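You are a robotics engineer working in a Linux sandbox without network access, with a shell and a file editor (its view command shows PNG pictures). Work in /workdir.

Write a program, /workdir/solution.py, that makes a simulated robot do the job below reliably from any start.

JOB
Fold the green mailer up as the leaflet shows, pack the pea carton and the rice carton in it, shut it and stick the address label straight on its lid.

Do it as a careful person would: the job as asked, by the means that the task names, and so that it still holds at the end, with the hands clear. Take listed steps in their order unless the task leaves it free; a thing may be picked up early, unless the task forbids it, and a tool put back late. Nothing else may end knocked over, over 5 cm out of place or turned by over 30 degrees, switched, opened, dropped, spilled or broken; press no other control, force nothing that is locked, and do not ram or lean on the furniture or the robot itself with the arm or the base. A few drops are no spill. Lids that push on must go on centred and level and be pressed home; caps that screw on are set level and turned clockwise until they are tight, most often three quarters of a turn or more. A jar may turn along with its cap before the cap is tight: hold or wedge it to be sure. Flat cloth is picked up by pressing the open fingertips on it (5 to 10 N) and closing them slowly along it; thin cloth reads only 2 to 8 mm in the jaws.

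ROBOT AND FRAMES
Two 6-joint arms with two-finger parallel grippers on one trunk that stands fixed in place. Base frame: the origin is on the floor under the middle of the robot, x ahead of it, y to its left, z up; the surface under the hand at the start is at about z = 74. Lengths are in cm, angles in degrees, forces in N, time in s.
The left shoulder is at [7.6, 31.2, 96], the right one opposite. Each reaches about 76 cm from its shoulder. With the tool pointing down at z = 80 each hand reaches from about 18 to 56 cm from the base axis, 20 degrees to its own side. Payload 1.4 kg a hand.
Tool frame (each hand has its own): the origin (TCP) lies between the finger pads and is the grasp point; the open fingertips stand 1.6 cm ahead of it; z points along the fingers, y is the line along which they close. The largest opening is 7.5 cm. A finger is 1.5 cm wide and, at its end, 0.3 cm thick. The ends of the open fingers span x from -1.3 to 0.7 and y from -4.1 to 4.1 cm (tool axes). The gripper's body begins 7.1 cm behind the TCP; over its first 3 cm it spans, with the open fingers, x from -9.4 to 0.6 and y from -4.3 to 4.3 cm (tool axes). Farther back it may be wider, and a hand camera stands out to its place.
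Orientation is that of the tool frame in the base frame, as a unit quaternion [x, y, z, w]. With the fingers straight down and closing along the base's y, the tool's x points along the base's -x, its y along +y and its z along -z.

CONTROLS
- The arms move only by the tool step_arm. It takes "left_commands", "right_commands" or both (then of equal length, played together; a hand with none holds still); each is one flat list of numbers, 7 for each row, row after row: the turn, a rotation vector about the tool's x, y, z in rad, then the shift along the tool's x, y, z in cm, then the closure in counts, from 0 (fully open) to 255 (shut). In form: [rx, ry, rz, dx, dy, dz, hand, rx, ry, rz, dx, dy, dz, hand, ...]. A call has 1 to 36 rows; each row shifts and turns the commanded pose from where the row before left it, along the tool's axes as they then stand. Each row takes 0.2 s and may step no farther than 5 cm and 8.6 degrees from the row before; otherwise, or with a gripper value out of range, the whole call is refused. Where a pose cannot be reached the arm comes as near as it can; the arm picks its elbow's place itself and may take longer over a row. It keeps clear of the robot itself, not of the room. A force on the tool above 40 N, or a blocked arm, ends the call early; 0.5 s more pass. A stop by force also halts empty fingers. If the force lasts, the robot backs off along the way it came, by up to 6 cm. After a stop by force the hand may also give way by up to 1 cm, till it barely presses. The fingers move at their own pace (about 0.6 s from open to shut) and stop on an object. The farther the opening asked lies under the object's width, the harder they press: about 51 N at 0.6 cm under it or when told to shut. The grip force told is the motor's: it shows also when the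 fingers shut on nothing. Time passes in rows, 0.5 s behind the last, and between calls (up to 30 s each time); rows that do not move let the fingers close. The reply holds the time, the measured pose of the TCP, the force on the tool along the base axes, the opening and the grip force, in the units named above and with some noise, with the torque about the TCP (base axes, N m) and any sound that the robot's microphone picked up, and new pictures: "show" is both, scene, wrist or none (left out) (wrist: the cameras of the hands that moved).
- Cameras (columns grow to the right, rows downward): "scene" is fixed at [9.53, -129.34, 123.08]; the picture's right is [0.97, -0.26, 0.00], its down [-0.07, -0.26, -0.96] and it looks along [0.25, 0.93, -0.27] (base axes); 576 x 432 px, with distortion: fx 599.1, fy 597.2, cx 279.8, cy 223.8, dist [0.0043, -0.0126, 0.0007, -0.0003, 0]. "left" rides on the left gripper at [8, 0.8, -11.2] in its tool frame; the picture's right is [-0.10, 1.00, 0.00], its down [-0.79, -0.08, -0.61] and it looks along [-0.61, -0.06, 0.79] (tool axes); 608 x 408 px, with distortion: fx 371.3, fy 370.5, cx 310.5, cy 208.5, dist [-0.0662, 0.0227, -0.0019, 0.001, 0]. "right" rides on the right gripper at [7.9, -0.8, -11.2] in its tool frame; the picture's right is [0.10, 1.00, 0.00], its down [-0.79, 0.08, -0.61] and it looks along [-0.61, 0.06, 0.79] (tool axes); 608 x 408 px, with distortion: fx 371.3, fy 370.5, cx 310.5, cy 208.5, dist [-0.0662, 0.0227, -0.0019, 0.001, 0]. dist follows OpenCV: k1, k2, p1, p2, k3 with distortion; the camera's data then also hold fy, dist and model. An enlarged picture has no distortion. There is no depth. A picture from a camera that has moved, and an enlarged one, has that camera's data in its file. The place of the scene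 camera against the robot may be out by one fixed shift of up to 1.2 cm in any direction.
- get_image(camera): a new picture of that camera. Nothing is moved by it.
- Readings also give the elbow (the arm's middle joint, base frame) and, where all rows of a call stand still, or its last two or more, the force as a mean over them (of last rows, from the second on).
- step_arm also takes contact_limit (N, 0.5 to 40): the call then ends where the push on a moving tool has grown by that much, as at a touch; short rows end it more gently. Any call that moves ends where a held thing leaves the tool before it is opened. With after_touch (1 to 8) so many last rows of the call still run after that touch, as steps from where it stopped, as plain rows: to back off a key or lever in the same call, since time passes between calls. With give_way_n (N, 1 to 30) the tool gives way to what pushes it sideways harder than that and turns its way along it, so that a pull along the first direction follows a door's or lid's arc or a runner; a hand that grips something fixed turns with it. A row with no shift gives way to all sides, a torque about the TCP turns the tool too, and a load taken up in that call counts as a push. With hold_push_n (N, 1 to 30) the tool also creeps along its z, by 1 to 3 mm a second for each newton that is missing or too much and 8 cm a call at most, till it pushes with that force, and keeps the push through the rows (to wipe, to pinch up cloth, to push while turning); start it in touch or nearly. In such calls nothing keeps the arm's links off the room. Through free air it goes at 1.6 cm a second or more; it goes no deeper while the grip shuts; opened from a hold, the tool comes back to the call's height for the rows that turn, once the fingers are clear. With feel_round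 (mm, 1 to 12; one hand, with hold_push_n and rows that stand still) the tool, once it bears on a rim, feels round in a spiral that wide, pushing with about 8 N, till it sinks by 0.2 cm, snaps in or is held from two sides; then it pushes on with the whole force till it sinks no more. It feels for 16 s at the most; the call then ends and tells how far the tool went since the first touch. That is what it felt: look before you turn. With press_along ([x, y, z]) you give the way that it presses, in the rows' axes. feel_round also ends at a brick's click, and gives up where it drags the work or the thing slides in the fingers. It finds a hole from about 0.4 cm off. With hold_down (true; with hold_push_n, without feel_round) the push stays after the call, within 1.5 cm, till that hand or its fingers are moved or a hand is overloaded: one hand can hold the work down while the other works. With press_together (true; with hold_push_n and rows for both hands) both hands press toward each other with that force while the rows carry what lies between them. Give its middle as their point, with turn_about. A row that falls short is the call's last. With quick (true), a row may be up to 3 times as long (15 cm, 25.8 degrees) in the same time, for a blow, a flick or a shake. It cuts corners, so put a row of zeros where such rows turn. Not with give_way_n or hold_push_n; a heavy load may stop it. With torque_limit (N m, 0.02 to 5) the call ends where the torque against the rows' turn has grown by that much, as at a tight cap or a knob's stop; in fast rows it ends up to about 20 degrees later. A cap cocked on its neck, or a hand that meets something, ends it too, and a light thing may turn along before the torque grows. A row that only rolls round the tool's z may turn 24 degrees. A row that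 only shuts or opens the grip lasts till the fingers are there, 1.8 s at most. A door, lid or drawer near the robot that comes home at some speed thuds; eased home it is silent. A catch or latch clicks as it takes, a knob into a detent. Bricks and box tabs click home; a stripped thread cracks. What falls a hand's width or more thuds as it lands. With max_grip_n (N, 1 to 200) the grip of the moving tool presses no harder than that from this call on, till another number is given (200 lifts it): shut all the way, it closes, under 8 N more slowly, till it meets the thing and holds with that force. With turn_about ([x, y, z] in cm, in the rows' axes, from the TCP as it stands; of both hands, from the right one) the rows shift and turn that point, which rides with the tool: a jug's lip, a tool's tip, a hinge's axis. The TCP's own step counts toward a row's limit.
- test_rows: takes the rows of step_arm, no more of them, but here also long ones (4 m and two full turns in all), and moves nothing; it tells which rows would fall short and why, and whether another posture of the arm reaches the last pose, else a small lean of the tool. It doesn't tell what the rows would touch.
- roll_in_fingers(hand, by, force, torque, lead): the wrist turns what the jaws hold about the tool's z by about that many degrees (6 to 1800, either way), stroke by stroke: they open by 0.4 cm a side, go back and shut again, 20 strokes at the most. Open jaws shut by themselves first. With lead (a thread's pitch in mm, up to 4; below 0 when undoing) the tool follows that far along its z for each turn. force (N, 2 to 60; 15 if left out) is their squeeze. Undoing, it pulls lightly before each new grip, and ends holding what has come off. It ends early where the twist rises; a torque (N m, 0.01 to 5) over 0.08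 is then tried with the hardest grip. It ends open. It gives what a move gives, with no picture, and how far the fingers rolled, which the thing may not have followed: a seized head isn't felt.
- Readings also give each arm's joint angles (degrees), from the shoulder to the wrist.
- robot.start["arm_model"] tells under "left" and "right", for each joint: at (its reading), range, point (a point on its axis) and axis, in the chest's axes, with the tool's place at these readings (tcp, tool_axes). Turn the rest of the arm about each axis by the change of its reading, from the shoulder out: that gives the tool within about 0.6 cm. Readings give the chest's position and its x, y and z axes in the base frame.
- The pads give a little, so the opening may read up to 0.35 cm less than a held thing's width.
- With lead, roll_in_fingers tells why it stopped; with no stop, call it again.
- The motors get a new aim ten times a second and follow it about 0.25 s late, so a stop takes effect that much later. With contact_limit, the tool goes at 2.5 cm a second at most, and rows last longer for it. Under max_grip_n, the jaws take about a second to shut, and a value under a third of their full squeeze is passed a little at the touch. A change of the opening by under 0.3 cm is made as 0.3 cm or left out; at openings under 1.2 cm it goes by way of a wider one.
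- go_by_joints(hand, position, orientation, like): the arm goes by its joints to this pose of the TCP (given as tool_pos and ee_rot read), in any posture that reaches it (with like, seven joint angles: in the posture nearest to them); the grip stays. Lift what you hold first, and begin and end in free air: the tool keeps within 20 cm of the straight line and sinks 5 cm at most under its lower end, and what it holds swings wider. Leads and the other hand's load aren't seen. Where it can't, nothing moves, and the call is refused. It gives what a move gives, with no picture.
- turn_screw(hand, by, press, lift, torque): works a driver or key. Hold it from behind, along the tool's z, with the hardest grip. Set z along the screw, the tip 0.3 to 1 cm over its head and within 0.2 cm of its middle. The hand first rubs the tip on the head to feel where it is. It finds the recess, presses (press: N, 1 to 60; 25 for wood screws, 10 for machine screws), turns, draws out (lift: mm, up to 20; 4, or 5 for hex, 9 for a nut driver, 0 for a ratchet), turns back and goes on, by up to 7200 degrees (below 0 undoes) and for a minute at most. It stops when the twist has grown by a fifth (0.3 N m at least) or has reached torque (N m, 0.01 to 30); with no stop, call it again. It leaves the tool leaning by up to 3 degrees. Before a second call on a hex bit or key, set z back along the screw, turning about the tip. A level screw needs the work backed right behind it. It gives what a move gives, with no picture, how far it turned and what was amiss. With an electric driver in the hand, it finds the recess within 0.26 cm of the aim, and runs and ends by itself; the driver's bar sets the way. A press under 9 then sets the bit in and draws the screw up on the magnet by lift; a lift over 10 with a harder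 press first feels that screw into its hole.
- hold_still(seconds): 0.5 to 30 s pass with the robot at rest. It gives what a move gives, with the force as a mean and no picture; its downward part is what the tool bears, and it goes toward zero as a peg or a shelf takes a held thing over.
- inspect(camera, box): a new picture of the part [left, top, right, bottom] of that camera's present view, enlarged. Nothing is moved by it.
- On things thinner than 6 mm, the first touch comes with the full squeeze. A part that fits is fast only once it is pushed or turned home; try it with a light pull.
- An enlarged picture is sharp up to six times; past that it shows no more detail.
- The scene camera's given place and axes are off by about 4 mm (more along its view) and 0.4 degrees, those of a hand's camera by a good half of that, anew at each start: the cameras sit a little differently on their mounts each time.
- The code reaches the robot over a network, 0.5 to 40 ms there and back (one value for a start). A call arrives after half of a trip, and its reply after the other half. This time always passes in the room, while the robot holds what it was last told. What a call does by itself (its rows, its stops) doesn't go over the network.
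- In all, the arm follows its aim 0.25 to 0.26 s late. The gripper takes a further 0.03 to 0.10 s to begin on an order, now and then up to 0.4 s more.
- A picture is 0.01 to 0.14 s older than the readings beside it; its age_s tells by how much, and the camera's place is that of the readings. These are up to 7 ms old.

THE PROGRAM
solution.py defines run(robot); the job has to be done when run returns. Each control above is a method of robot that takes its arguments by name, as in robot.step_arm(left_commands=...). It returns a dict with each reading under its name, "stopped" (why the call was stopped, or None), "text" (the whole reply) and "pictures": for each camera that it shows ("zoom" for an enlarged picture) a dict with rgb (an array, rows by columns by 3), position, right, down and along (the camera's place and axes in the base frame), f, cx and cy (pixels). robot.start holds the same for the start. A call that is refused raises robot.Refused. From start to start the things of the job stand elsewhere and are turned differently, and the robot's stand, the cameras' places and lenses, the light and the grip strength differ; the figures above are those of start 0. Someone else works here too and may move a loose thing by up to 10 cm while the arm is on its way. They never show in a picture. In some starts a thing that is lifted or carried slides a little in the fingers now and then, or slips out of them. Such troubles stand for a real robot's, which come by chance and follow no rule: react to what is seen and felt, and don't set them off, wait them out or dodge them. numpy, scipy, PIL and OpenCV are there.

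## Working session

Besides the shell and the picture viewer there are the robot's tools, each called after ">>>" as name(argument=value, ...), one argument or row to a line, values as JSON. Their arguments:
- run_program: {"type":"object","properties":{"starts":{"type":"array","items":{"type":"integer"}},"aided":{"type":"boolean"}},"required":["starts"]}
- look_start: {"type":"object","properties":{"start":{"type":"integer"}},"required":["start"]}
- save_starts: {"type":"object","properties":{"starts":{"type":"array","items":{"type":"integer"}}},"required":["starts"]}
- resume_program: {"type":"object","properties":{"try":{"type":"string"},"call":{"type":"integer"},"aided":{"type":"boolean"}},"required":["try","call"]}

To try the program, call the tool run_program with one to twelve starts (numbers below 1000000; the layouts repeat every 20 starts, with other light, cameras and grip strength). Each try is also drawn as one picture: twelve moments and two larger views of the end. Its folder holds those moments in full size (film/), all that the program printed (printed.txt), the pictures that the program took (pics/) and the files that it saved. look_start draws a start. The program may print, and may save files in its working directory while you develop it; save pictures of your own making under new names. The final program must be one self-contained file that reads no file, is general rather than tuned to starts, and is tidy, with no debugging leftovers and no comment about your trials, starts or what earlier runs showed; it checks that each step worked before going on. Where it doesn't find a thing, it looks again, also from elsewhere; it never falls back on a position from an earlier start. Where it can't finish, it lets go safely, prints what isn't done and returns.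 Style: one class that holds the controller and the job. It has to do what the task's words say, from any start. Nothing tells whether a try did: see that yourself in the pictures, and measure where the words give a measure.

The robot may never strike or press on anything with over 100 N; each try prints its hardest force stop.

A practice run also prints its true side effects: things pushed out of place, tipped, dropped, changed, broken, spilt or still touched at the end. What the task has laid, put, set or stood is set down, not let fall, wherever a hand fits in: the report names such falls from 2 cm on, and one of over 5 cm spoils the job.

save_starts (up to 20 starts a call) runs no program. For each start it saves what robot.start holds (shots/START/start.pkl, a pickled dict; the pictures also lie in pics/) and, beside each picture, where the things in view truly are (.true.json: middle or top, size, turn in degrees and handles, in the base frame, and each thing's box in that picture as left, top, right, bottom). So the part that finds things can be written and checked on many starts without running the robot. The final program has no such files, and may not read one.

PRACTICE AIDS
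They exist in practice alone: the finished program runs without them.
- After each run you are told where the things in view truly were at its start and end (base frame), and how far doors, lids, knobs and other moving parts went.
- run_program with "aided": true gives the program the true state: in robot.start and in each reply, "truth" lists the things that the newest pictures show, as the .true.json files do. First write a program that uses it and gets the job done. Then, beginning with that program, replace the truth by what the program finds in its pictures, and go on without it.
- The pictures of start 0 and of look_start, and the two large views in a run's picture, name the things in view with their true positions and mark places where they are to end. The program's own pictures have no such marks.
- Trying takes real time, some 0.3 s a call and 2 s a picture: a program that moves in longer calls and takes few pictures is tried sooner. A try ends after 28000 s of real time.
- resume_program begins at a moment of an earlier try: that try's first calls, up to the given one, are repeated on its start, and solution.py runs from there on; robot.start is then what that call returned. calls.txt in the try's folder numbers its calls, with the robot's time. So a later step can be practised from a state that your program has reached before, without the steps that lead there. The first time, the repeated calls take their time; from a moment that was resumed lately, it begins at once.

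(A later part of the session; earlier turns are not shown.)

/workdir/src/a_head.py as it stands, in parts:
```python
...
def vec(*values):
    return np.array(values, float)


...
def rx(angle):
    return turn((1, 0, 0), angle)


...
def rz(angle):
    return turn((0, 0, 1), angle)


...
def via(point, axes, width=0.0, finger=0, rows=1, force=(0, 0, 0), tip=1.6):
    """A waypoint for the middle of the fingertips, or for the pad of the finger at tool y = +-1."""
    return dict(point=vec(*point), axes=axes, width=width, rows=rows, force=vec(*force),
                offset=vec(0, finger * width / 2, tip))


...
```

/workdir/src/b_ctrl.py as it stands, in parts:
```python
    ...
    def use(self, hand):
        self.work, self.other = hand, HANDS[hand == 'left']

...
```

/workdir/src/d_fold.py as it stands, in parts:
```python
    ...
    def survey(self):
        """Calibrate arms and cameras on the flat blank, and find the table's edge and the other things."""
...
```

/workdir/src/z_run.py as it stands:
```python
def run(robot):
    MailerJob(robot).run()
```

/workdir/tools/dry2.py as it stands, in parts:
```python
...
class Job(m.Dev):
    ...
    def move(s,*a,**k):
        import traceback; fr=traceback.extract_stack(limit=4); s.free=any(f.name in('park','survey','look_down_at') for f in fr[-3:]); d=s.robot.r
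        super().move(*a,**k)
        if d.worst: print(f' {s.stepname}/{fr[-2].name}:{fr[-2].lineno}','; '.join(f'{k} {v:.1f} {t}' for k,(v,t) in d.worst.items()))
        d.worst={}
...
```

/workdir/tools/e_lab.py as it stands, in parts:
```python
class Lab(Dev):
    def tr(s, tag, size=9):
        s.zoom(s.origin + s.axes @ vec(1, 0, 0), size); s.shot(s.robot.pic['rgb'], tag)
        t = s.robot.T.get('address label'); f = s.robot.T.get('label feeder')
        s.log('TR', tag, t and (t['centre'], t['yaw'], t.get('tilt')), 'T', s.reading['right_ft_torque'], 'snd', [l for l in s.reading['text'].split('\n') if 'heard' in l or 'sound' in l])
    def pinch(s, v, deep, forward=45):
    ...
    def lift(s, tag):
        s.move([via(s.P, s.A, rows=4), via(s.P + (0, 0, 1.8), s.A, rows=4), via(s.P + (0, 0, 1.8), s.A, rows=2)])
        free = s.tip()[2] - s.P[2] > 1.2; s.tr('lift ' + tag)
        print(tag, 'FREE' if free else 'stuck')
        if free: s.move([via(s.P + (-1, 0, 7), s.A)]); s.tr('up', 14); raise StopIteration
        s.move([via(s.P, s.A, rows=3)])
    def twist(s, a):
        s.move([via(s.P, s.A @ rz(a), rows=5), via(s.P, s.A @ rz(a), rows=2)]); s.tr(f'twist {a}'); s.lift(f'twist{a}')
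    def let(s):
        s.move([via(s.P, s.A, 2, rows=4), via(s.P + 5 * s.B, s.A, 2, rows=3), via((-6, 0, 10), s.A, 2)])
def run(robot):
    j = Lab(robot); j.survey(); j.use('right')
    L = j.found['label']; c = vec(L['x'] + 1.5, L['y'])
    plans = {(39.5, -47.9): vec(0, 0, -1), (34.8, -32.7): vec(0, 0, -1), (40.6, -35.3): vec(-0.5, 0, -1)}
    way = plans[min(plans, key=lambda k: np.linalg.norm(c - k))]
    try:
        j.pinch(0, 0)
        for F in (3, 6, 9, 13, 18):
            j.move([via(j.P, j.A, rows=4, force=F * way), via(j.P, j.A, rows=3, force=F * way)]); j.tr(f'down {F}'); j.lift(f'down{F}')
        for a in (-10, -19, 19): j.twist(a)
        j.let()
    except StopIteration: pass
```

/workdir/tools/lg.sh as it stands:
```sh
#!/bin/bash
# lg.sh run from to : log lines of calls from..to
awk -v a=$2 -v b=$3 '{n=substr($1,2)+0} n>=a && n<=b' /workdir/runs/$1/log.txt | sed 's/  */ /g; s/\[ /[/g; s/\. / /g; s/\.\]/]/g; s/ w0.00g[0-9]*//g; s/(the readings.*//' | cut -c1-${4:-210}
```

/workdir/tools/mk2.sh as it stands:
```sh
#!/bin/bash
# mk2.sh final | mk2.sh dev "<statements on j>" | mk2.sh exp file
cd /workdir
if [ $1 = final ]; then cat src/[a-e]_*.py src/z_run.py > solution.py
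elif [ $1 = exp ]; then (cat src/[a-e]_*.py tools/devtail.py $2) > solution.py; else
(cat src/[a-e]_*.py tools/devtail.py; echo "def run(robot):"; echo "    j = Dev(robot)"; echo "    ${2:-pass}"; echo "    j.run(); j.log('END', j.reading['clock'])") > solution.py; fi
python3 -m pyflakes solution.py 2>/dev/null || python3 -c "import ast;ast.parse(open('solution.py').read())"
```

>>> run_program(
  starts=[111,106,110],
  aided=true,
)

```text
start 111: the program ran to its end; ended at 95 s after 82 calls; force stops 0; side effects: none; picture: runs/079_start111/film.png
truly, at the start (base frame, cm): green mailer middle [47.0, -12.1, 74.1], turned -62.0 degrees; pea carton middle [47.8, 35.8, 76.3], turned -155.0 degrees; green mailer inside top [47.4, -11.9, 74.3], turned -62.0 degrees; rice carton middle [51.9, 25.6, 76.3], turned -162.0 degrees; address label middle [39.5, -47.9, 82.4], turned -90.0 degrees; green mailer front wall middle [39.3, -16.2, 74.1], turned to 0.0 degrees (shut 90.0, open 0.0); green mailer left front ear middle [33.4, -4.9, 74.1], turned to -0.0 degrees (shut 90.0, open 0.0); green mailer left inner wall middle [38.3, 4.6, 74.1], turned to 0.0 degrees (shut 90.0, open 0.0); green mailer left wall top middle [39.6, 2.0, 74.1], turned to 0.0 degrees (shut 90.0, open 0.0); green mailer left outer wall middle [41.0, -0.6, 74.1], turned to 0.0 degrees (shut 90.0, open 0.0); green mailer right front ear middle [45.2, -27.4, 74.1], turned to -0.0 degrees (shut 90.0, open 0.0); green mailer left back ear middle [48.8, 3.2, 74.1], turned to 0.0 degrees (shut 90.0, open 0.0); green mailer right outer wall middle [53.1, -23.6, 74.1], turned to 0.0 degrees (shut 90.0, open 0.0); green mailer right wall top middle [54.4, -26.3, 74.1],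 turned to 0.0 degrees (shut 90.0, open 0.0); green mailer back wall middle [54.8, -8.0, 74.1], turned to -0.0 degrees (shut 90.0, open 0.0); green mailer right inner wall middle [55.8, -28.9, 74.1], turned to 0.0 degrees (shut 90.0, open 0.0)
truly, at the end (base frame, cm): green mailer middle [47.0, -12.1, 74.1], turned -62.0 degrees; pea carton middle [47.8, 35.8, 76.3], turned -155.0 degrees; rice carton middle [51.9, 25.6, 76.3], turned -162.0 degrees; address label middle [39.6, -47.8, 82.4], turned -88.0 degrees; label feeder middle [43.3, -47.7, 78.6], turned -88.0 degrees; parcel goods board middle [49.8, 30.7, 75.9], turned -158.0 degrees; parcel label board middle [48.0, -47.8, 75.9], turned -90.0 degrees; green mailer right front ear middle [45.2, -27.4, 74.1], turned to -0.0 degrees (shut 90.0, open 0.0); green mailer right inner wall middle [55.8, -28.9, 74.1], turned to 0.0 degrees (shut 90.0, open 0.0); green mailer front wall middle [39.3, -16.2, 74.1], turned to 0.0 degrees (shut 90.0, open 0.0); green mailer left inner wall middle [38.3, 4.6, 74.1], turned to 0.0 degrees (shut 90.0, open 0.0); green mailer left lid wing middle [57.5, 5.9, 74.1], turned to 0.0 degrees (shut 90.0, open 0.0); green mailer left back ear middle [48.8, 3.2, 74.1], turned to 0.0 degrees (shut 90.0, open 0.0); green mailer left wall top middle [39.6, 2.0, 74.1], turned to 0.0 degrees (shut 90.0, open 0.0); teal towel middle [78.5, 30.2, 76.5], its own corners [[90.8, 27.8, 74.4], [81.2, 31.2, 74.1], [65.8, 35.2, 74.1], [80.8, 37.8, 74.1]], 19% lying open; green mailer left outer wall middle [41.0, -0.6, 74.1], turned to 0.0 degrees (shut 90.0, open 0.0)
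truly, parts that move: green mailer front wall turns from 90 (shut) to 0 (open) degrees: 0 at the start, 0 to 0 on the way, 0 at the end; green mailer left front ear turns from 90 (shut) to 0 (open) degrees: -0 at the start, -0 to -0 on the way, -0 at the end; green mailer left inner wall turns from 90 (shut) to 0 (open) degrees: 0 at the start, 0 to 0 on the way, 0 at the end; green mailer left wall top turns from 90 (shut) to 0 (open) degrees: 0 at the start, 0 to 0 on the way, 0 at the end; green mailer left outer wall turns from 90 (shut) to 0 (open) degrees: 0 at the start, 0 to 0 on the way, 0 at the end; green mailer right front ear turns from 90 (shut) to 0 (open) degrees: -0 at the start, -0 to -0 on the way, -0 at the end; green mailer left back ear turns from 90 (shut) to 0 (open) degrees: 0 at the start, 0 to 0 on the way, 0 at the end; green mailer right outer wall turns from 90 (shut) to 0 (open) degrees: 0 at the start, 0 to 0 on the way, 0 at the end
down3 stuck
down6 stuck
down9 stuck
down13 stuck
down18 stuck
twist-10 stuck
twist-19 stuck
twist19 stuck

start 106: the program ran to its end; ended at 94 s after 82 calls; force stops 0; side effects: none; picture: runs/079_start106/film.png
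truly, at the start (base frame, cm): green mailer middle [38.0, 4.1, 74.1], turned -94.0 degrees; pea carton middle [44.1, 50.2, 76.3], turned -154.0 degrees; green mailer inside top [38.4, 4.1, 74.3], turned -94.0 degrees; rice carton middle [48.4, 40.1, 76.3], turned -161.0 degrees; address label middle [34.8, -32.7, 82.4], turned -98.0 degrees; label feeder middle [38.5, -33.3, 78.6], turned -98.0 degrees; green mailer left front ear middle [30.3, 17.4, 74.1], turned to -0.0 degrees (shut 90.0, open 0.0); green mailer left inner wall middle [39.4, 23.0, 74.1], turned to 0.0 degrees (shut 90.0, open 0.0); green mailer left wall top middle [39.2, 20.0, 74.1], turned to 0.0 degrees (shut 90.0, open 0.0); green mailer left outer wall middle [39.0, 17.1, 74.1], turned to 0.0 degrees (shut 90.0, open 0.0); parcel label board middle [43.3, -34.0, 75.9], turned -98.0 degrees; green mailer left back ear middle [47.6, 16.1, 74.1], turned to 0.0 degrees (shut 90.0, open 0.0); green mailer front wall middle [29.2, 4.8, 74.1], turned to 0.0 degrees (shut 90.0, open 0.0); parcel goods board middle [46.3, 45.1, 75.9], turned -157.0 degrees; green mailer back wall middle [46.8, 3.4, 74.1], turned to -0.0 degrees (shut 90.0, open 0.0); green mailer left lid wing middle [56.4, 13.8, 74.1], turned to 0.0 degrees (shut 90.0, open 0.0)
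truly, at the end (base frame, cm): green mailer middle [38.0, 4.1, 74.1], turned -94.0 degrees; pea carton middle [44.1, 50.2, 76.3], turned -154.0 degrees; green mailer inside top [38.4, 4.1, 74.3], turned -94.0 degrees; rice carton middle [48.4, 40.1, 76.3], turned -161.0 degrees; address label middle [33.9, -32.4, 82.4], turned -100.0 degrees; label feeder middle [37.5, -33.0, 78.6], turned -100.0 degrees; parcel goods board middle [46.3, 45.1, 75.9], turned -157.0 degrees; parcel label board middle [42.9, -34.0, 75.9], turned -99.0 degrees; green mailer right inner wall middle [36.5, -14.8, 74.1], turned to 0.0 degrees (shut 90.0, open 0.0); green mailer left inner wall middle [39.4, 23.0, 74.1], turned to 0.0 degrees (shut 90.0, open 0.0); green mailer right wall top middle [36.8, -11.8, 74.1], turned to 0.0 degrees (shut 90.0, open 0.0); green mailer right front ear middle [28.4, -7.9, 74.1], turned to -0.0 degrees (shut 90.0, open 0.0); green mailer left wall top middle [39.2, 20.0, 74.1], turned to 0.0 degrees (shut 90.0, open 0.0); green mailer right outer wall middle [37.0, -8.9, 74.1], turned to 0.0 degrees (shut 90.0, open 0.0); green mailer left outer wall middle [39.0, 17.1, 74.1], turned to 0.0 degrees (shut 90.0, open 0.0); green mailer left back ear middle [47.6, 16.1, 74.1], turned to 0.0 degrees (shut 90.0, open 0.0)
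truly, parts that move: green mailer left front ear turns from 90 (shut) to 0 (open) degrees: -0 at the start, -0 to -0 on the way, -0 at the end; green mailer left inner wall turns from 90 (shut) to 0 (open) degrees: 0 at the start, 0 to 0 on the way, 0 at the end; green mailer left wall top turns from 90 (shut) to 0 (open) degrees: 0 at the start, 0 to 0 on the way, 0 at the end; green mailer left outer wall turns from 90 (shut) to 0 (open) degrees: 0 at the start, 0 to 0 on the way, 0 at the end; green mailer left back ear turns from 90 (shut) to 0 (open) degrees: 0 at the start, 0 to 0 on the way, 0 at the end; green mailer front wall turns from 90 (shut) to 0 (open) degrees: 0 at the start, 0 to 0 on the way, 0 at the end; green mailer back wall turns from 90 (shut) to 0 (open) degrees: -0 at the start, -0 to -0 on the way, -0 at the end; green mailer left lid wing turns from 90 (shut) to 0 (open) degrees: 0 at the start, 0 to 0 on the way, 0 at the end
down3 stuck
down6 stuck
down9 stuck
down13 stuck
down18 stuck
twist-10 stuck
twist-19 stuck
twist19 stuck

start 110: the program ran to its end; ended at 87 s after 82 calls; force stops 0; side effects: parcel label is still touched; picture: runs/079_start110/film.png
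truly, at the start (base frame, cm): green mailer middle [40.4, -1.9, 74.1], turned -114.0 degrees; pea carton middle [37.6, 34.1, 76.3], turned -84.0 degrees; green mailer inside top [40.8, -2.1, 74.3], turned -114.0 degrees; rice carton middle [48.6, 34.7, 76.3], turned -91.0 degrees; address label middle [40.6, -35.3, 82.4], turned -80.0 degrees; green mailer right front ear middle [27.4, -10.1, 74.1], turned to -0.0 degrees (shut 90.0, open 0.0); green mailer right outer wall middle [35.2, -13.9, 74.1], turned to 0.0 degrees (shut 90.0, open 0.0); green mailer right wall top middle [34.0, -16.6, 74.1], turned to 0.0 degrees (shut 90.0, open 0.0); green mailer right inner wall middle [32.9, -19.3, 74.1], turned to 0.0 degrees (shut 90.0, open 0.0); green mailer front wall middle [32.4, 1.6, 74.1], turned to 0.0 degrees (shut 90.0, open 0.0); green mailer right back ear middle [43.3, -17.1, 74.1], turned to 0.0 degrees (shut 90.0, open 0.0); green mailer back wall middle [48.5, -5.5, 74.1], turned to -0.0 degrees (shut 90.0, open 0.0); green mailer left front ear middle [37.5, 13.2, 74.1], turned to -0.0 degrees (shut 90.0, open 0.0); green mailer right lid wing middle [52.2, -19.2, 74.1], turned to 0.0 degrees (shut 90.0, open 0.0); green mailer left outer wall middle [45.6, 10.0, 74.1], turned to 0.0 degrees (shut 90.0, open 0.0); green mailer lid middle [56.4, -8.9, 74.1], turned to -0.0 degrees (shut 90.0, open 0.0)
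truly, at the end (base frame, cm): green mailer middle [40.4, -1.9, 74.1], turned -114.0 degrees; pea carton middle [37.6, 34.1, 76.3], turned -84.0 degrees; rice carton middle [48.6, 34.7, 76.3], turned -91.0 degrees; address label middle [39.8, -35.5, 90.2], turned -80.0 degrees; label feeder middle [44.0, -34.7, 78.6], turned -80.0 degrees; parcel label board middle [49.0, -33.9, 75.9], turned -80.0 degrees; green mailer right inner wall middle [32.9, -19.3, 74.1], turned to 0.0 degrees (shut 90.0, open 0.0); parcel goods board middle [43.1, 34.4, 75.9], turned -87.0 degrees; green mailer right wall top middle [34.0, -16.6, 74.1], turned to 0.0 degrees (shut 90.0, open 0.0); green mailer right outer wall middle [35.2, -13.9, 74.1], turned to 0.0 degrees (shut 90.0, open 0.0); green mailer right lid wing middle [52.2, -19.2, 74.1], turned to 0.0 degrees (shut 90.0, open 0.0); green mailer left front ear middle [37.5, 13.2, 74.1], turned to -0.0 degrees (shut 90.0, open 0.0); green mailer right front ear middle [27.4, -10.1, 74.1], turned to -0.0 degrees (shut 90.0, open 0.0); green mailer left inner wall middle [48.0, 15.4, 74.1], turned to 0.0 degrees (shut 90.0, open 0.0); green mailer left wall top middle [46.8, 12.7, 74.1], turned to 0.0 degrees (shut 90.0, open 0.0); green mailer left outer wall middle [45.6, 10.0, 74.1], turned to 0.0 degrees (shut 90.0, open 0.0)
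truly, parts that move: green mailer right front ear turns from 90 (shut) to 0 (open) degrees: -0 at the start, -0 to -0 on the way, -0 at the end; green mailer right outer wall turns from 90 (shut) to 0 (open) degrees: 0 at the start, 0 to 0 on the way, 0 at the end; green mailer right wall top turns from 90 (shut) to 0 (open) degrees: 0 at the start, 0 to 0 on the way, 0 at the end; green mailer right inner wall turns from 90 (shut) to 0 (open) degrees: 0 at the start, 0 to 0 on the way, 0 at the end; green mailer front wall turns from 90 (shut) to 0 (open) degrees: 0 at the start, 0 to 0 on the way, 0 at the end; green mailer right back ear turns from 90 (shut) to 0 (open) degrees: 0 at the start, 0 to 0 on the way, 0 at the end; green mailer back wall turns from 90 (shut) to 0 (open) degrees: -0 at the start, -0 to -0 on the way, -0 at the end; green mailer left front ear turns from 90 (shut) to 0 (open) degrees: -0 at the start, -0 to -0 on the way, -0 at the end
down3 stuck
down6 stuck
down9 stuck
down13 stuck
down18 stuck
twist-10 stuck
twist-19 stuck
twist19 FREE
```

```bash
cd /workdir; for s in 111 106 110; do echo == $s; tools/lg.sh 079_start$s 39 99 130 | grep -v "look_down\|THING"; done
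```

```text
== 111
[39] pinch R[-0.9 0.1 0.7] d[-0 0.1 -0.2] F[0 2 1] w0.60g0 a1
[40] pinch R[-0.8 0.1 0.8] d[0.1 -0 0.1] F[-1 0 3] w0.02g55 a1
[41] TR pinch 0 0 ([39.5, -47.9, 83.4], -90.0, 0) T [-0.23, 0.02, -0.03] snd []
[42] run R[-0.8 0 0.7] d[-0 -0 -0.1] F[0 2 4] w0.02g55 a1
[43] TR down 3 ([39.5, -47.9, 83.4], -90.0, 0) T [-0.05, -0.05, -0.04] snd []
[44] lift R[-0.8 0 1 ] d[0 -0 -1.6] F[3 -2 -9] w0.02g55 a1
[45] TR lift down3 ([39.5, -47.9, 83.5], -90.0, 0) T [0.55, -0.09, 0.3] snd []
[46] lift R[-0.7 0 0.8] d[0 -0 0] F[0 -2 2] w0.02g55 a0
[47] run R[-0.8 -0 0.6] d[-0.1 -0.1 -0.2] F[0 -2 6] w0.02g55 a1
[48] TR down 6 ([39.5, -47.9, 83.5], -90.0, 0) T [0.35, -0.02, 0.17] snd []
[49] lift R[-0.8 0.1 1 ] d[-0 0 -1.6] F[2 -2 -9] w0.02g55 a1
[50] TR lift down6 ([39.5, -47.9, 83.5], -90.0, 0) T [0.18, -0.1, -0.15] snd []
[51] lift R[-0.8 0 0.8] d[0 -0 0] F[0 -1 2] w0.02g55 a1
[52] run R[-0.9 0 0.5] d[-0.1 -0.1 -0.3] F[1 -1 10] w0.02g55 a1
[53] TR down 9 ([39.5, -47.8, 83.5], -90.0, 0) T [0.14, 0.01, -0.01] snd []
[54] lift R[-0.8 0 0.9] d[-0 -0 -1.6] F[2 0 -8] w0.02g56 a2
[55] TR lift down9 ([39.5, -47.9, 83.5], -90.0, 0) T [0.14, -0.07, -0.21] snd []
[56] lift R[-0.8 0 0.8] d[0 -0 -0] F[-1 -1 2] w0.02g55 a1
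[57] run R[-0.9 -0 0.4] d[-0.1 -0.1 -0.4] F[0 1 13] w0.02g55 a1
[58] TR down 13 ([39.5, -47.9, 83.5], -90.0, 0) T [0.14, -0.1, 0.14] snd []
[59] lift R[-0.8 0 1 ] d[-0 -0 -1.6] F[3 0 -9] w0.02g55 a1
[60] TR lift down13 ([39.5, -47.8, 83.5], -90.0, 0) T [0.25, -0.07, -0.06] snd []
[61] lift R[-0.8 0 0.8] d[-0 -0 -0] F[-2 0 2] w0.02g55 a1
[62] run R[-1 -0.1 0.3] d[-0.2 -0.1 -0.5] F[0 0 19] w0.02g55 a1
[63] TR down 18 ([39.5, -47.9, 83.5], -90.0, 0) T [-0.23, -0.1, -0.45] snd []
[64] lift R[-0.8 0.1 1 ] d[-0.1 -0 -1.6] F[2 -1 -9] w0.02g55 a1
[65] TR lift down18 ([39.4, -47.9, 83.5], -90.0, 0) T [0.37, -0.12, 0.04] snd []
[66] lift R[-0.8 0 0.8] d[-0 -0 -0] F[-1 0 3] w0.02g55 a1
[67] twist R[-0.8 0.2 0.8] d[-0 0.1 0 ] F[2 2 -3] w0.07g55 a6
[68] TR twist -10 ([39.4, -47.9, 83.5], -90.0, 0) T [0.83, 0.14, -0.64] snd []
[69] lift R[-0.8 0 1 ] d[-0.1 -0 -1.6] F[3 -2 -9] w0.02g55 a2
[70] TR lift twist-10 ([39.4, -47.8, 83.5], -90.0, 0) T [0.52, -0.12, 0.28] snd []
[71] lift R[-0.8 0 0.8] d[-0.1 -0 0 ] F[0 -2 1] w0.02g55 a1
[72] twist R[-0.7 0.3 0.9] d[0.1 0.2 0.1] F[3 -2 -5] w0.15g55 a8
[73] TR twist -19 ([39.6, -47.6, 83.6], -87.0, 2) T [0.86, 0.14, -0.98] snd []
[74] lift R[-0.7 -0.2 0.9] d[0 -0.2 -1.6] F[4 -1 -8] w0.02g56 a2
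[75] TR lift twist-19 ([39.6, -47.9, 83.5], -87.0, 0) T [0.17, -0.11, 0.21] snd []
[76] lift R[-0.7 -0.2 0.7] d[0 -0.3 -0 ] F[1 -2 3] w0.02g55 a2
[77] twist R[-0.6 -0.2 0.8] d[0.1 -0.3 0 ] F[-3 -2 4] w0.31g55 a10
[78] TR twist 19 ([39.6, -47.9, 83.5], -88.0, 0) T [-1.37, -0.09, 0.83] snd []
[79] lift R[-0.6 -0.1 0.9] d[0.1 -0.2 -1.7] F[3 -2 -9] w0.02g55 a2
[80] TR lift twist19 ([39.6, -47.8, 83.5], -88.0, 0) T [0.26, -0.1, 0.06] snd []
[81] lift R[-0.7 -0.1 0.7] d[0.1 -0.2 -0.1] F[-1 2 2] w0.02g55 a2
[82] let R[-5.8 -0.1 10 ] d[0.2 -0.1 -0 ] F[1 0 -2] w2.05g0 a0
== 106
[39] pinch R[-0.9 -0 0.5] d[-0.1 -0 -0.4] F[0 1 0] w0.61g0 a1
[40] pinch R[-0.8 0 0.7] d[0.2 0 0.3] F[0 1 2] w0.03g51 a2
[41] TR pinch 0 0 ([35.2, -32.8, 83.4], -98.0, 0) T [0.11, -0.04, 0.03] snd []
[42] run R[-0.8 0.1 0.7] d[0 0.1 -0 ] F[1 -1 2] w0.03g51 a1
[43] TR down 3 ([35.2, -32.8, 83.4], -98.0, 0) T [0.07, -0.18, -0.06] snd []
[44] lift R[-1.5 -0.2 0.9] d[-0.8 -0.3 -1.6] F[2 -1 -11] w0.03g51 a5
[45] TR lift down3 ([34.4, -32.8, 83.6], -99.0, 0) T [0.16, -0.03, -0.18] snd []
[46] lift R[-1.3 0.1 0.8] d[-0.6 0.1 0 ] F[-7 -4 10] w0.03g51 a1
[47] run R[-1.4 0.1 0.7] d[-0.6 0.1 -0.1] F[-6 -2 12] w0.03g51 a1
[48] TR down 6 ([34.6, -32.7, 83.5], -99.0, 0) T [-0.21, -0.04, -0.2] snd []
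[49] lift R[-1.6 -0.1 0.9] d[-0.9 -0.2 -1.6] F[3 0 -12] w0.03g51 a5
[50] TR lift down6 ([34.3, -32.7, 83.6], -100.0, 0) T [0.33, -0.06, 0.04] snd []
[51] lift R[-1.5 0.2 0.8] d[-0.7 0.2 0.1] F[-8 -5 8] w0.03g51 a2
[52] run R[-1.6 0.2 0.6] d[-0.8 0.2 -0.1] F[-7 -4 15] w0.03g50 a2
[53] TR down 9 ([34.5, -32.6, 83.5], -100.0, 0) T [-0.17, -0.07, -0.14] snd []
[54] lift R[-1.8 -0 0.9] d[-1 -0.1 -1.7] F[1 1 -11] w0.03g52 a5
[55] TR lift down9 ([34.1, -32.7, 83.6], -100.0, 0) T [0.12, -0.05, -0.18] snd []
[56] lift R[-1.6 0.3 0.8] d[-0.8 0.3 0 ] F[-9 -4 10] w0.03g51 a2
[57] run R[-1.8 0.4 0.6] d[-1 0.4 -0.2] F[-7 -6 18] w0.03g51 a2
[58] TR down 13 ([34.4, -32.5, 83.5], -100.0, 0) T [-0.14, -0.25, -0.14] snd []
[59] lift R[-1.8 0.1 0.9] d[-1 0.1 -1.6] F[2 0 -11] w0.03g51 a5
[60] TR lift down13 ([34.1, -32.6, 83.6], -100.0, 0) T [0.18, -0.05, -0.19] snd []
[61] lift R[-1.7 0.4 0.7] d[-0.9 0.3 0 ] F[-11 -7 11] w0.03g51 a3
[62] run R[-2 0.6 0.4] d[-1.2 0.5 -0.3] F[-6 -3 22] w0.03g51 a3
[63] TR down 18 ([34.3, -32.5, 83.5], -101.0, 0) T [-0.37, -0.2, -0.38] snd []
[64] lift R[-1.8 0.2 0.9] d[-1 0.2 -1.7] F[3 0 -12] w0.03g51 a5
[65] TR lift down18 ([34.2, -32.5, 83.6], -101.0, 0) T [0.53, -0.09, 0.06] snd []
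[66] lift R[-1.6 0.5 0.8] d[-0.8 0.4 0 ] F[-9 -5 10] w0.03g51 a3
[67] twist R[-1.6 0.5 0.7] d[-0.9 0.4 -0.1] F[-2 -1 -2] w0.07g51 a9
[68] TR twist -10 ([34.4, -32.4, 83.5], -100.0, 0) T [1.04, -0.08, -0.62] snd []
[69] lift R[-1.9 0.1 0.9] d[-1.1 0 -1.7] F[2 2 -13] w0.03g51 a5
[70] TR lift twist-10 ([34.0, -32.5, 83.6], -100.0, 0) T [0.48, -0.09, -0.01] snd []
[71] lift R[-1.7 0.4 0.8] d[-0.9 0.4 0 ] F[-8 -4 11] w0.03g52 a3
[72] twist R[-1.5 0.6 0.8] d[-0.7 0.5 0.1] F[0 -2 -4] w0.17g51 a10
[73] TR twist -19 ([34.6, -32.2, 83.8], -97.0, 3) T [1.11, 0.05, -0.71] snd []
[74] lift R[-1.7 -0.1 0.8] d[-0.9 -0.1 -1.7] F[4 1 -13] w0.03g51 a4
[75] TR lift twist-19 ([34.1, -32.6, 83.6], -97.0, 0) T [0.18, 0.01, 0.19] snd []
[76] lift R[-1.6 0.2 0.7] d[-0.8 0.2 -0.1] F[-11 -3 11] w0.03g51 a1
[77] twist R[-1.2 0.4 0.8] d[-0.4 0.4 0.1] F[-5 0 5] w0.27g51 a9
[78] TR twist 19 ([34.5, -32.3, 83.5], -100.0, 0) T [-1.23, 0.11, 0.72] snd []
[79] lift R[-1.8 0.1 0.8] d[-1 0.1 -1.7] F[1 3 -9] w0.03g51 a6
[80] TR lift twist19 ([34.1, -32.5, 83.6], -100.0, 0) T [0.32, 0.01, -0.21] snd []
[81] lift R[-1.6 0.5 0.7] d[-0.8 0.4 -0.1] F[-8 -3 6] w0.03g51 a2
[82] let R[-5.8 -0 10.3] d[0.2 -0 0.3] F[0 5 -2] w2.01g0 a1
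== 110
[39] pinch R[-1 0.1 0.5] d[-0.1 0.1 -0.4] F[-1 1 1] w0.60g0 a0
[40] pinch R[-0.8 0.1 0.7] d[0.2 -0 0.2] F[-1 1 3] w0.03g55 a1
[41] TR pinch 0 0 ([40.6, -35.3, 83.4], -80.0, 0) T [-0.45, -0.15, -0.45] snd []
[42] run R[-0.8 0.1 0.6] d[-0 0.1 -0.1] F[1 1 5] w0.03g55 a1
[43] TR down 3 ([40.6, -35.3, 83.4], -80.0, 0) T [-0.17, -0.11, -0.06] snd []
[44] lift R[-0.9 0.2 0.8] d[-0.1 0.1 -1.6] F[5 0 -12] w0.03g55 a2
[45] TR lift down3 ([40.5, -35.2, 83.5], -81.0, 0) T [0.35, -0.01, -0.02] snd []
[46] lift R[-0.9 0.2 0.7] d[-0.1 0.1 0 ] F[-3 1 6] w0.03g55 a1
[47] run R[-1.1 0.1 0.5] d[-0.3 0 -0.1] F[2 1 10] w0.03g54 a0
[48] TR down 6 ([40.5, -35.3, 83.5], -81.0, 0) T [-0.47, -0.17, -0.48] snd []
[49] lift R[-1 0.2 0.9] d[-0.2 0.1 -1.6] F[4 -1 -11] w0.03g54 a2
[50] TR lift down6 ([40.4, -35.2, 83.5], -81.0, 0) T [0.38, -0.02, 0.0] snd []
[51] lift R[-0.9 0.2 0.7] d[-0.2 0.1 0.1] F[-2 3 4] w0.03g54 a1
[52] run R[-1.2 0.1 0.5] d[-0.4 0.1 -0.1] F[3 2 12] w0.03g54 a1
[53] TR down 9 ([40.4, -35.3, 83.5], -81.0, 0) T [-0.32, -0.19, -0.45] snd []
[54] lift R[-1 0.2 0.9] d[-0.2 0.1 -1.6] F[3 0 -11] w0.03g54 a2
[55] TR lift down9 ([40.4, -35.2, 83.5], -81.0, 0) T [0.34, 0.01, 0.01] snd []
[56] lift R[-1 0.3 0.7] d[-0.2 0.2 0 ] F[-3 3 5] w0.03g55 a1
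[57] run R[-1.3 0.2 0.4] d[-0.6 0.1 -0.2] F[4 1 17] w0.03g54 a1
[58] TR down 13 ([40.4, -35.2, 83.5], -81.0, 0) T [-0.32, -0.27, -0.36] snd []
[59] lift R[-1.1 0.2 0.8] d[-0.3 0.1 -1.6] F[4 0 -10] w0.03g54 a2
[60] TR lift down13 ([40.3, -35.2, 83.5], -81.0, 0) T [0.48, 0.02, 0.1] snd []
[61] lift R[-1 0.3 0.7] d[-0.2 0.3 0.1] F[-1 -1 4] w0.03g54 a1
[62] run R[-1.4 0.2 0.4] d[-0.6 0.1 -0.2] F[3 2 18] w0.03g54 a1
[63] TR down 18 ([40.3, -35.2, 83.5], -81.0, 0) T [-0.2, -0.22, -0.32] snd []
[64] lift R[-1.1 0.2 0.9] d[-0.3 0.2 -1.6] F[1 -1 -10] w0.03g54 a3
[65] TR lift down18 ([40.3, -35.2, 83.6], -81.0, 0) T [0.23, -0.02, -0.06] snd []
[66] lift R[-1.1 0.3 0.8] d[-0.3 0.3 0.1] F[-2 -1 5] w0.03g54 a1
[67] twist R[-1.1 0.3 0.8] d[-0.4 0.3 0.1] F[-1 3 -3] w0.05g56 a7
[68] TR twist -10 ([40.3, -35.2, 83.5], -81.0, 0) T [0.88, 0.2, -0.71] snd []
[69] lift R[-1.1 0.2 0.9] d[-0.4 0.1 -1.5] F[3 0 -11] w0.03g55 a3
[70] TR lift twist-10 ([40.3, -35.2, 83.6], -81.0, 0) T [0.18, -0.03, 0.01] snd []
[71] lift R[-1.1 0.2 0.7] d[-0.4 0.1 0.1] F[-2 1 3] w0.03g55 a1
[72] twist R[-1.1 0.3 0.7] d[-0.3 0.2 0.1] F[2 -1 -4] w0.21g57 a10
[73] TR twist -19 ([40.4, -35.2, 83.6], -79.0, 1) T [0.91, 0.41, -1.0] snd []
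[74] lift R[-1.1 0 0.9] d[-0.3 -0 -1.5] F[4 0 -11] w0.03g54 a2
[75] TR lift twist-19 ([40.4, -35.3, 83.5], -80.0, 0) T [0.34, 0.03, 0.22] snd []
[76] lift R[-0.9 -0 0.8] d[-0.2 -0.1 0.1] F[0 1 2] w0.03g55 a0
[77] twist R[0 -0.3 1.7] d[0.8 -0.3 1 ] F[1 -1 3] w0.03g55 a4
[78] TR twist 19 ([41.6, -35.9, 84.2], -91.0, 12) T [-0.2, -0.07, 0.04] snd []
[79] lift R[-0.6 0 2.8] d[0.1 -0.1 0.3] F[0 -1 -2] w0.03g54 a1
[80] TR lift twist19 ([40.8, -35.4, 85.3], -80.0, 5) T [0.03, -0.02, 0.01] snd []
[81] lift R[-1.6 -0 7.9] d[0.2 -0.1 0.3] F[0 1 -2] w0.03g55 a1
[82] TR up ([39.8, -35.5, 90.2], -80.0, 15) T [0.07, -0.01, -0.04] snd []
```

```bash
cd /workdir; python3 - <<'E'
import cv2,numpy as np,glob
ims=[]
for r in ('078_start115','078_start118','078_start100'):
    fs=sorted(glob.glob(f'runs/{r}/pics/*zoom*.png'))
    print(r,len(fs),[f.split('/')[-1] for f in fs[-5:]])
    ims.append(np.hstack([cv2.resize(cv2.imread(f),(600,450)) for f in fs[-3:]]))
cv2.imwrite('/tmp/a.jpg',np.vstack(ims))
E
```

```text
078_start115 11 ['047_zoom.png', '049_zoom.png', '053_zoom.png', '055_zoom.png', '058_zoom.png']
078_start118 11 ['050_zoom.png', '052_zoom.png', '056_zoom.png', '058_zoom.png', '061_zoom.png']
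078_start100 13 ['053_zoom.png', '056_zoom.png', '059_zoom.png', '062_zoom.png', '064_zoom.png']
```

View /tmp/a.jpg

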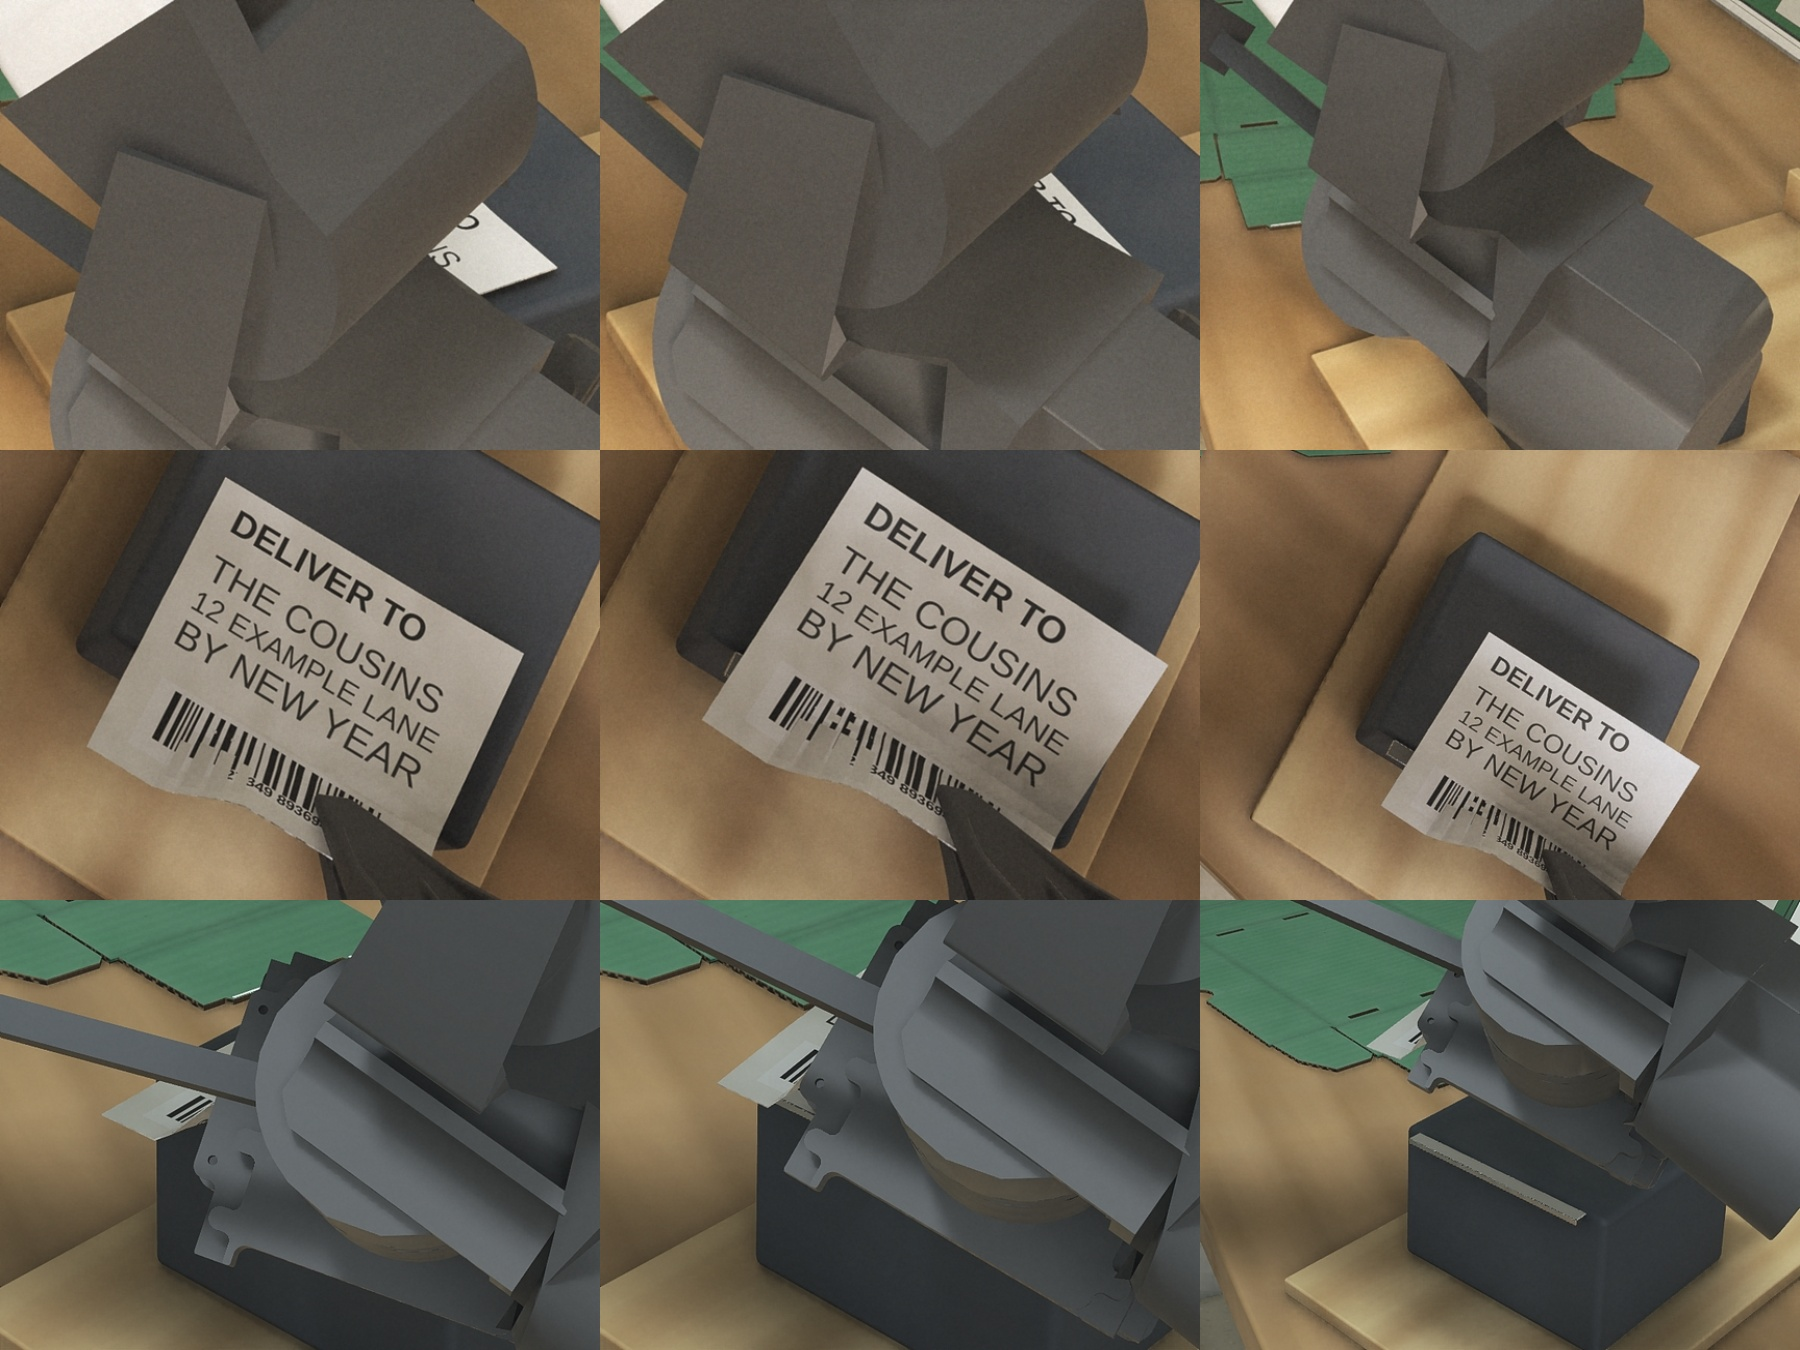

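```bash
cd /workdir; python3 - <<'E'
s=open('tools/e_lab.py').read()
s=s[:s.index('def run(robot)')]+'''def run(robot):
    j = Lab(robot); j.survey(); j.use('right')
    L = j.found['label']; c = vec(L['x'] + 1.5, L['y'])
    plans = {(39.5, -47.9): ('roll', -3.3), (34.8, -32.7): ('yaw', -3.3), (40.6, -35.3): ('twist', -3.3), (31.6, -37.1): ('roll', -2.0)}
    kind, v = plans[min(plans, key=lambda k: np.linalg.norm(c - k))]
    try:
        j.pinch(v, 0); H = vec(0, -1.67, 0)
        for a in (-4, -8, -12, -17, -23):
            R = dict(roll=rx(a), yaw=rz(-a), twist=j.A @ rz(a) @ j.A.T)[kind]; p = H + R @ (j.P - H) if kind == 'roll' else j.P
            j.move([via(p, R @ j.A, rows=3), via(p, R @ j.A, rows=3)]); j.tr(f'{kind} {a}')
        j.lift(kind)
        for a in (-10, -19, 19): j.twist(a)
        j.let()
    except StopIteration: pass
'''
open('tools/e_lab.py','w').write(s)
E
tools/mk2.sh exp tools/e_lab.py
```

```text
(no output)
```

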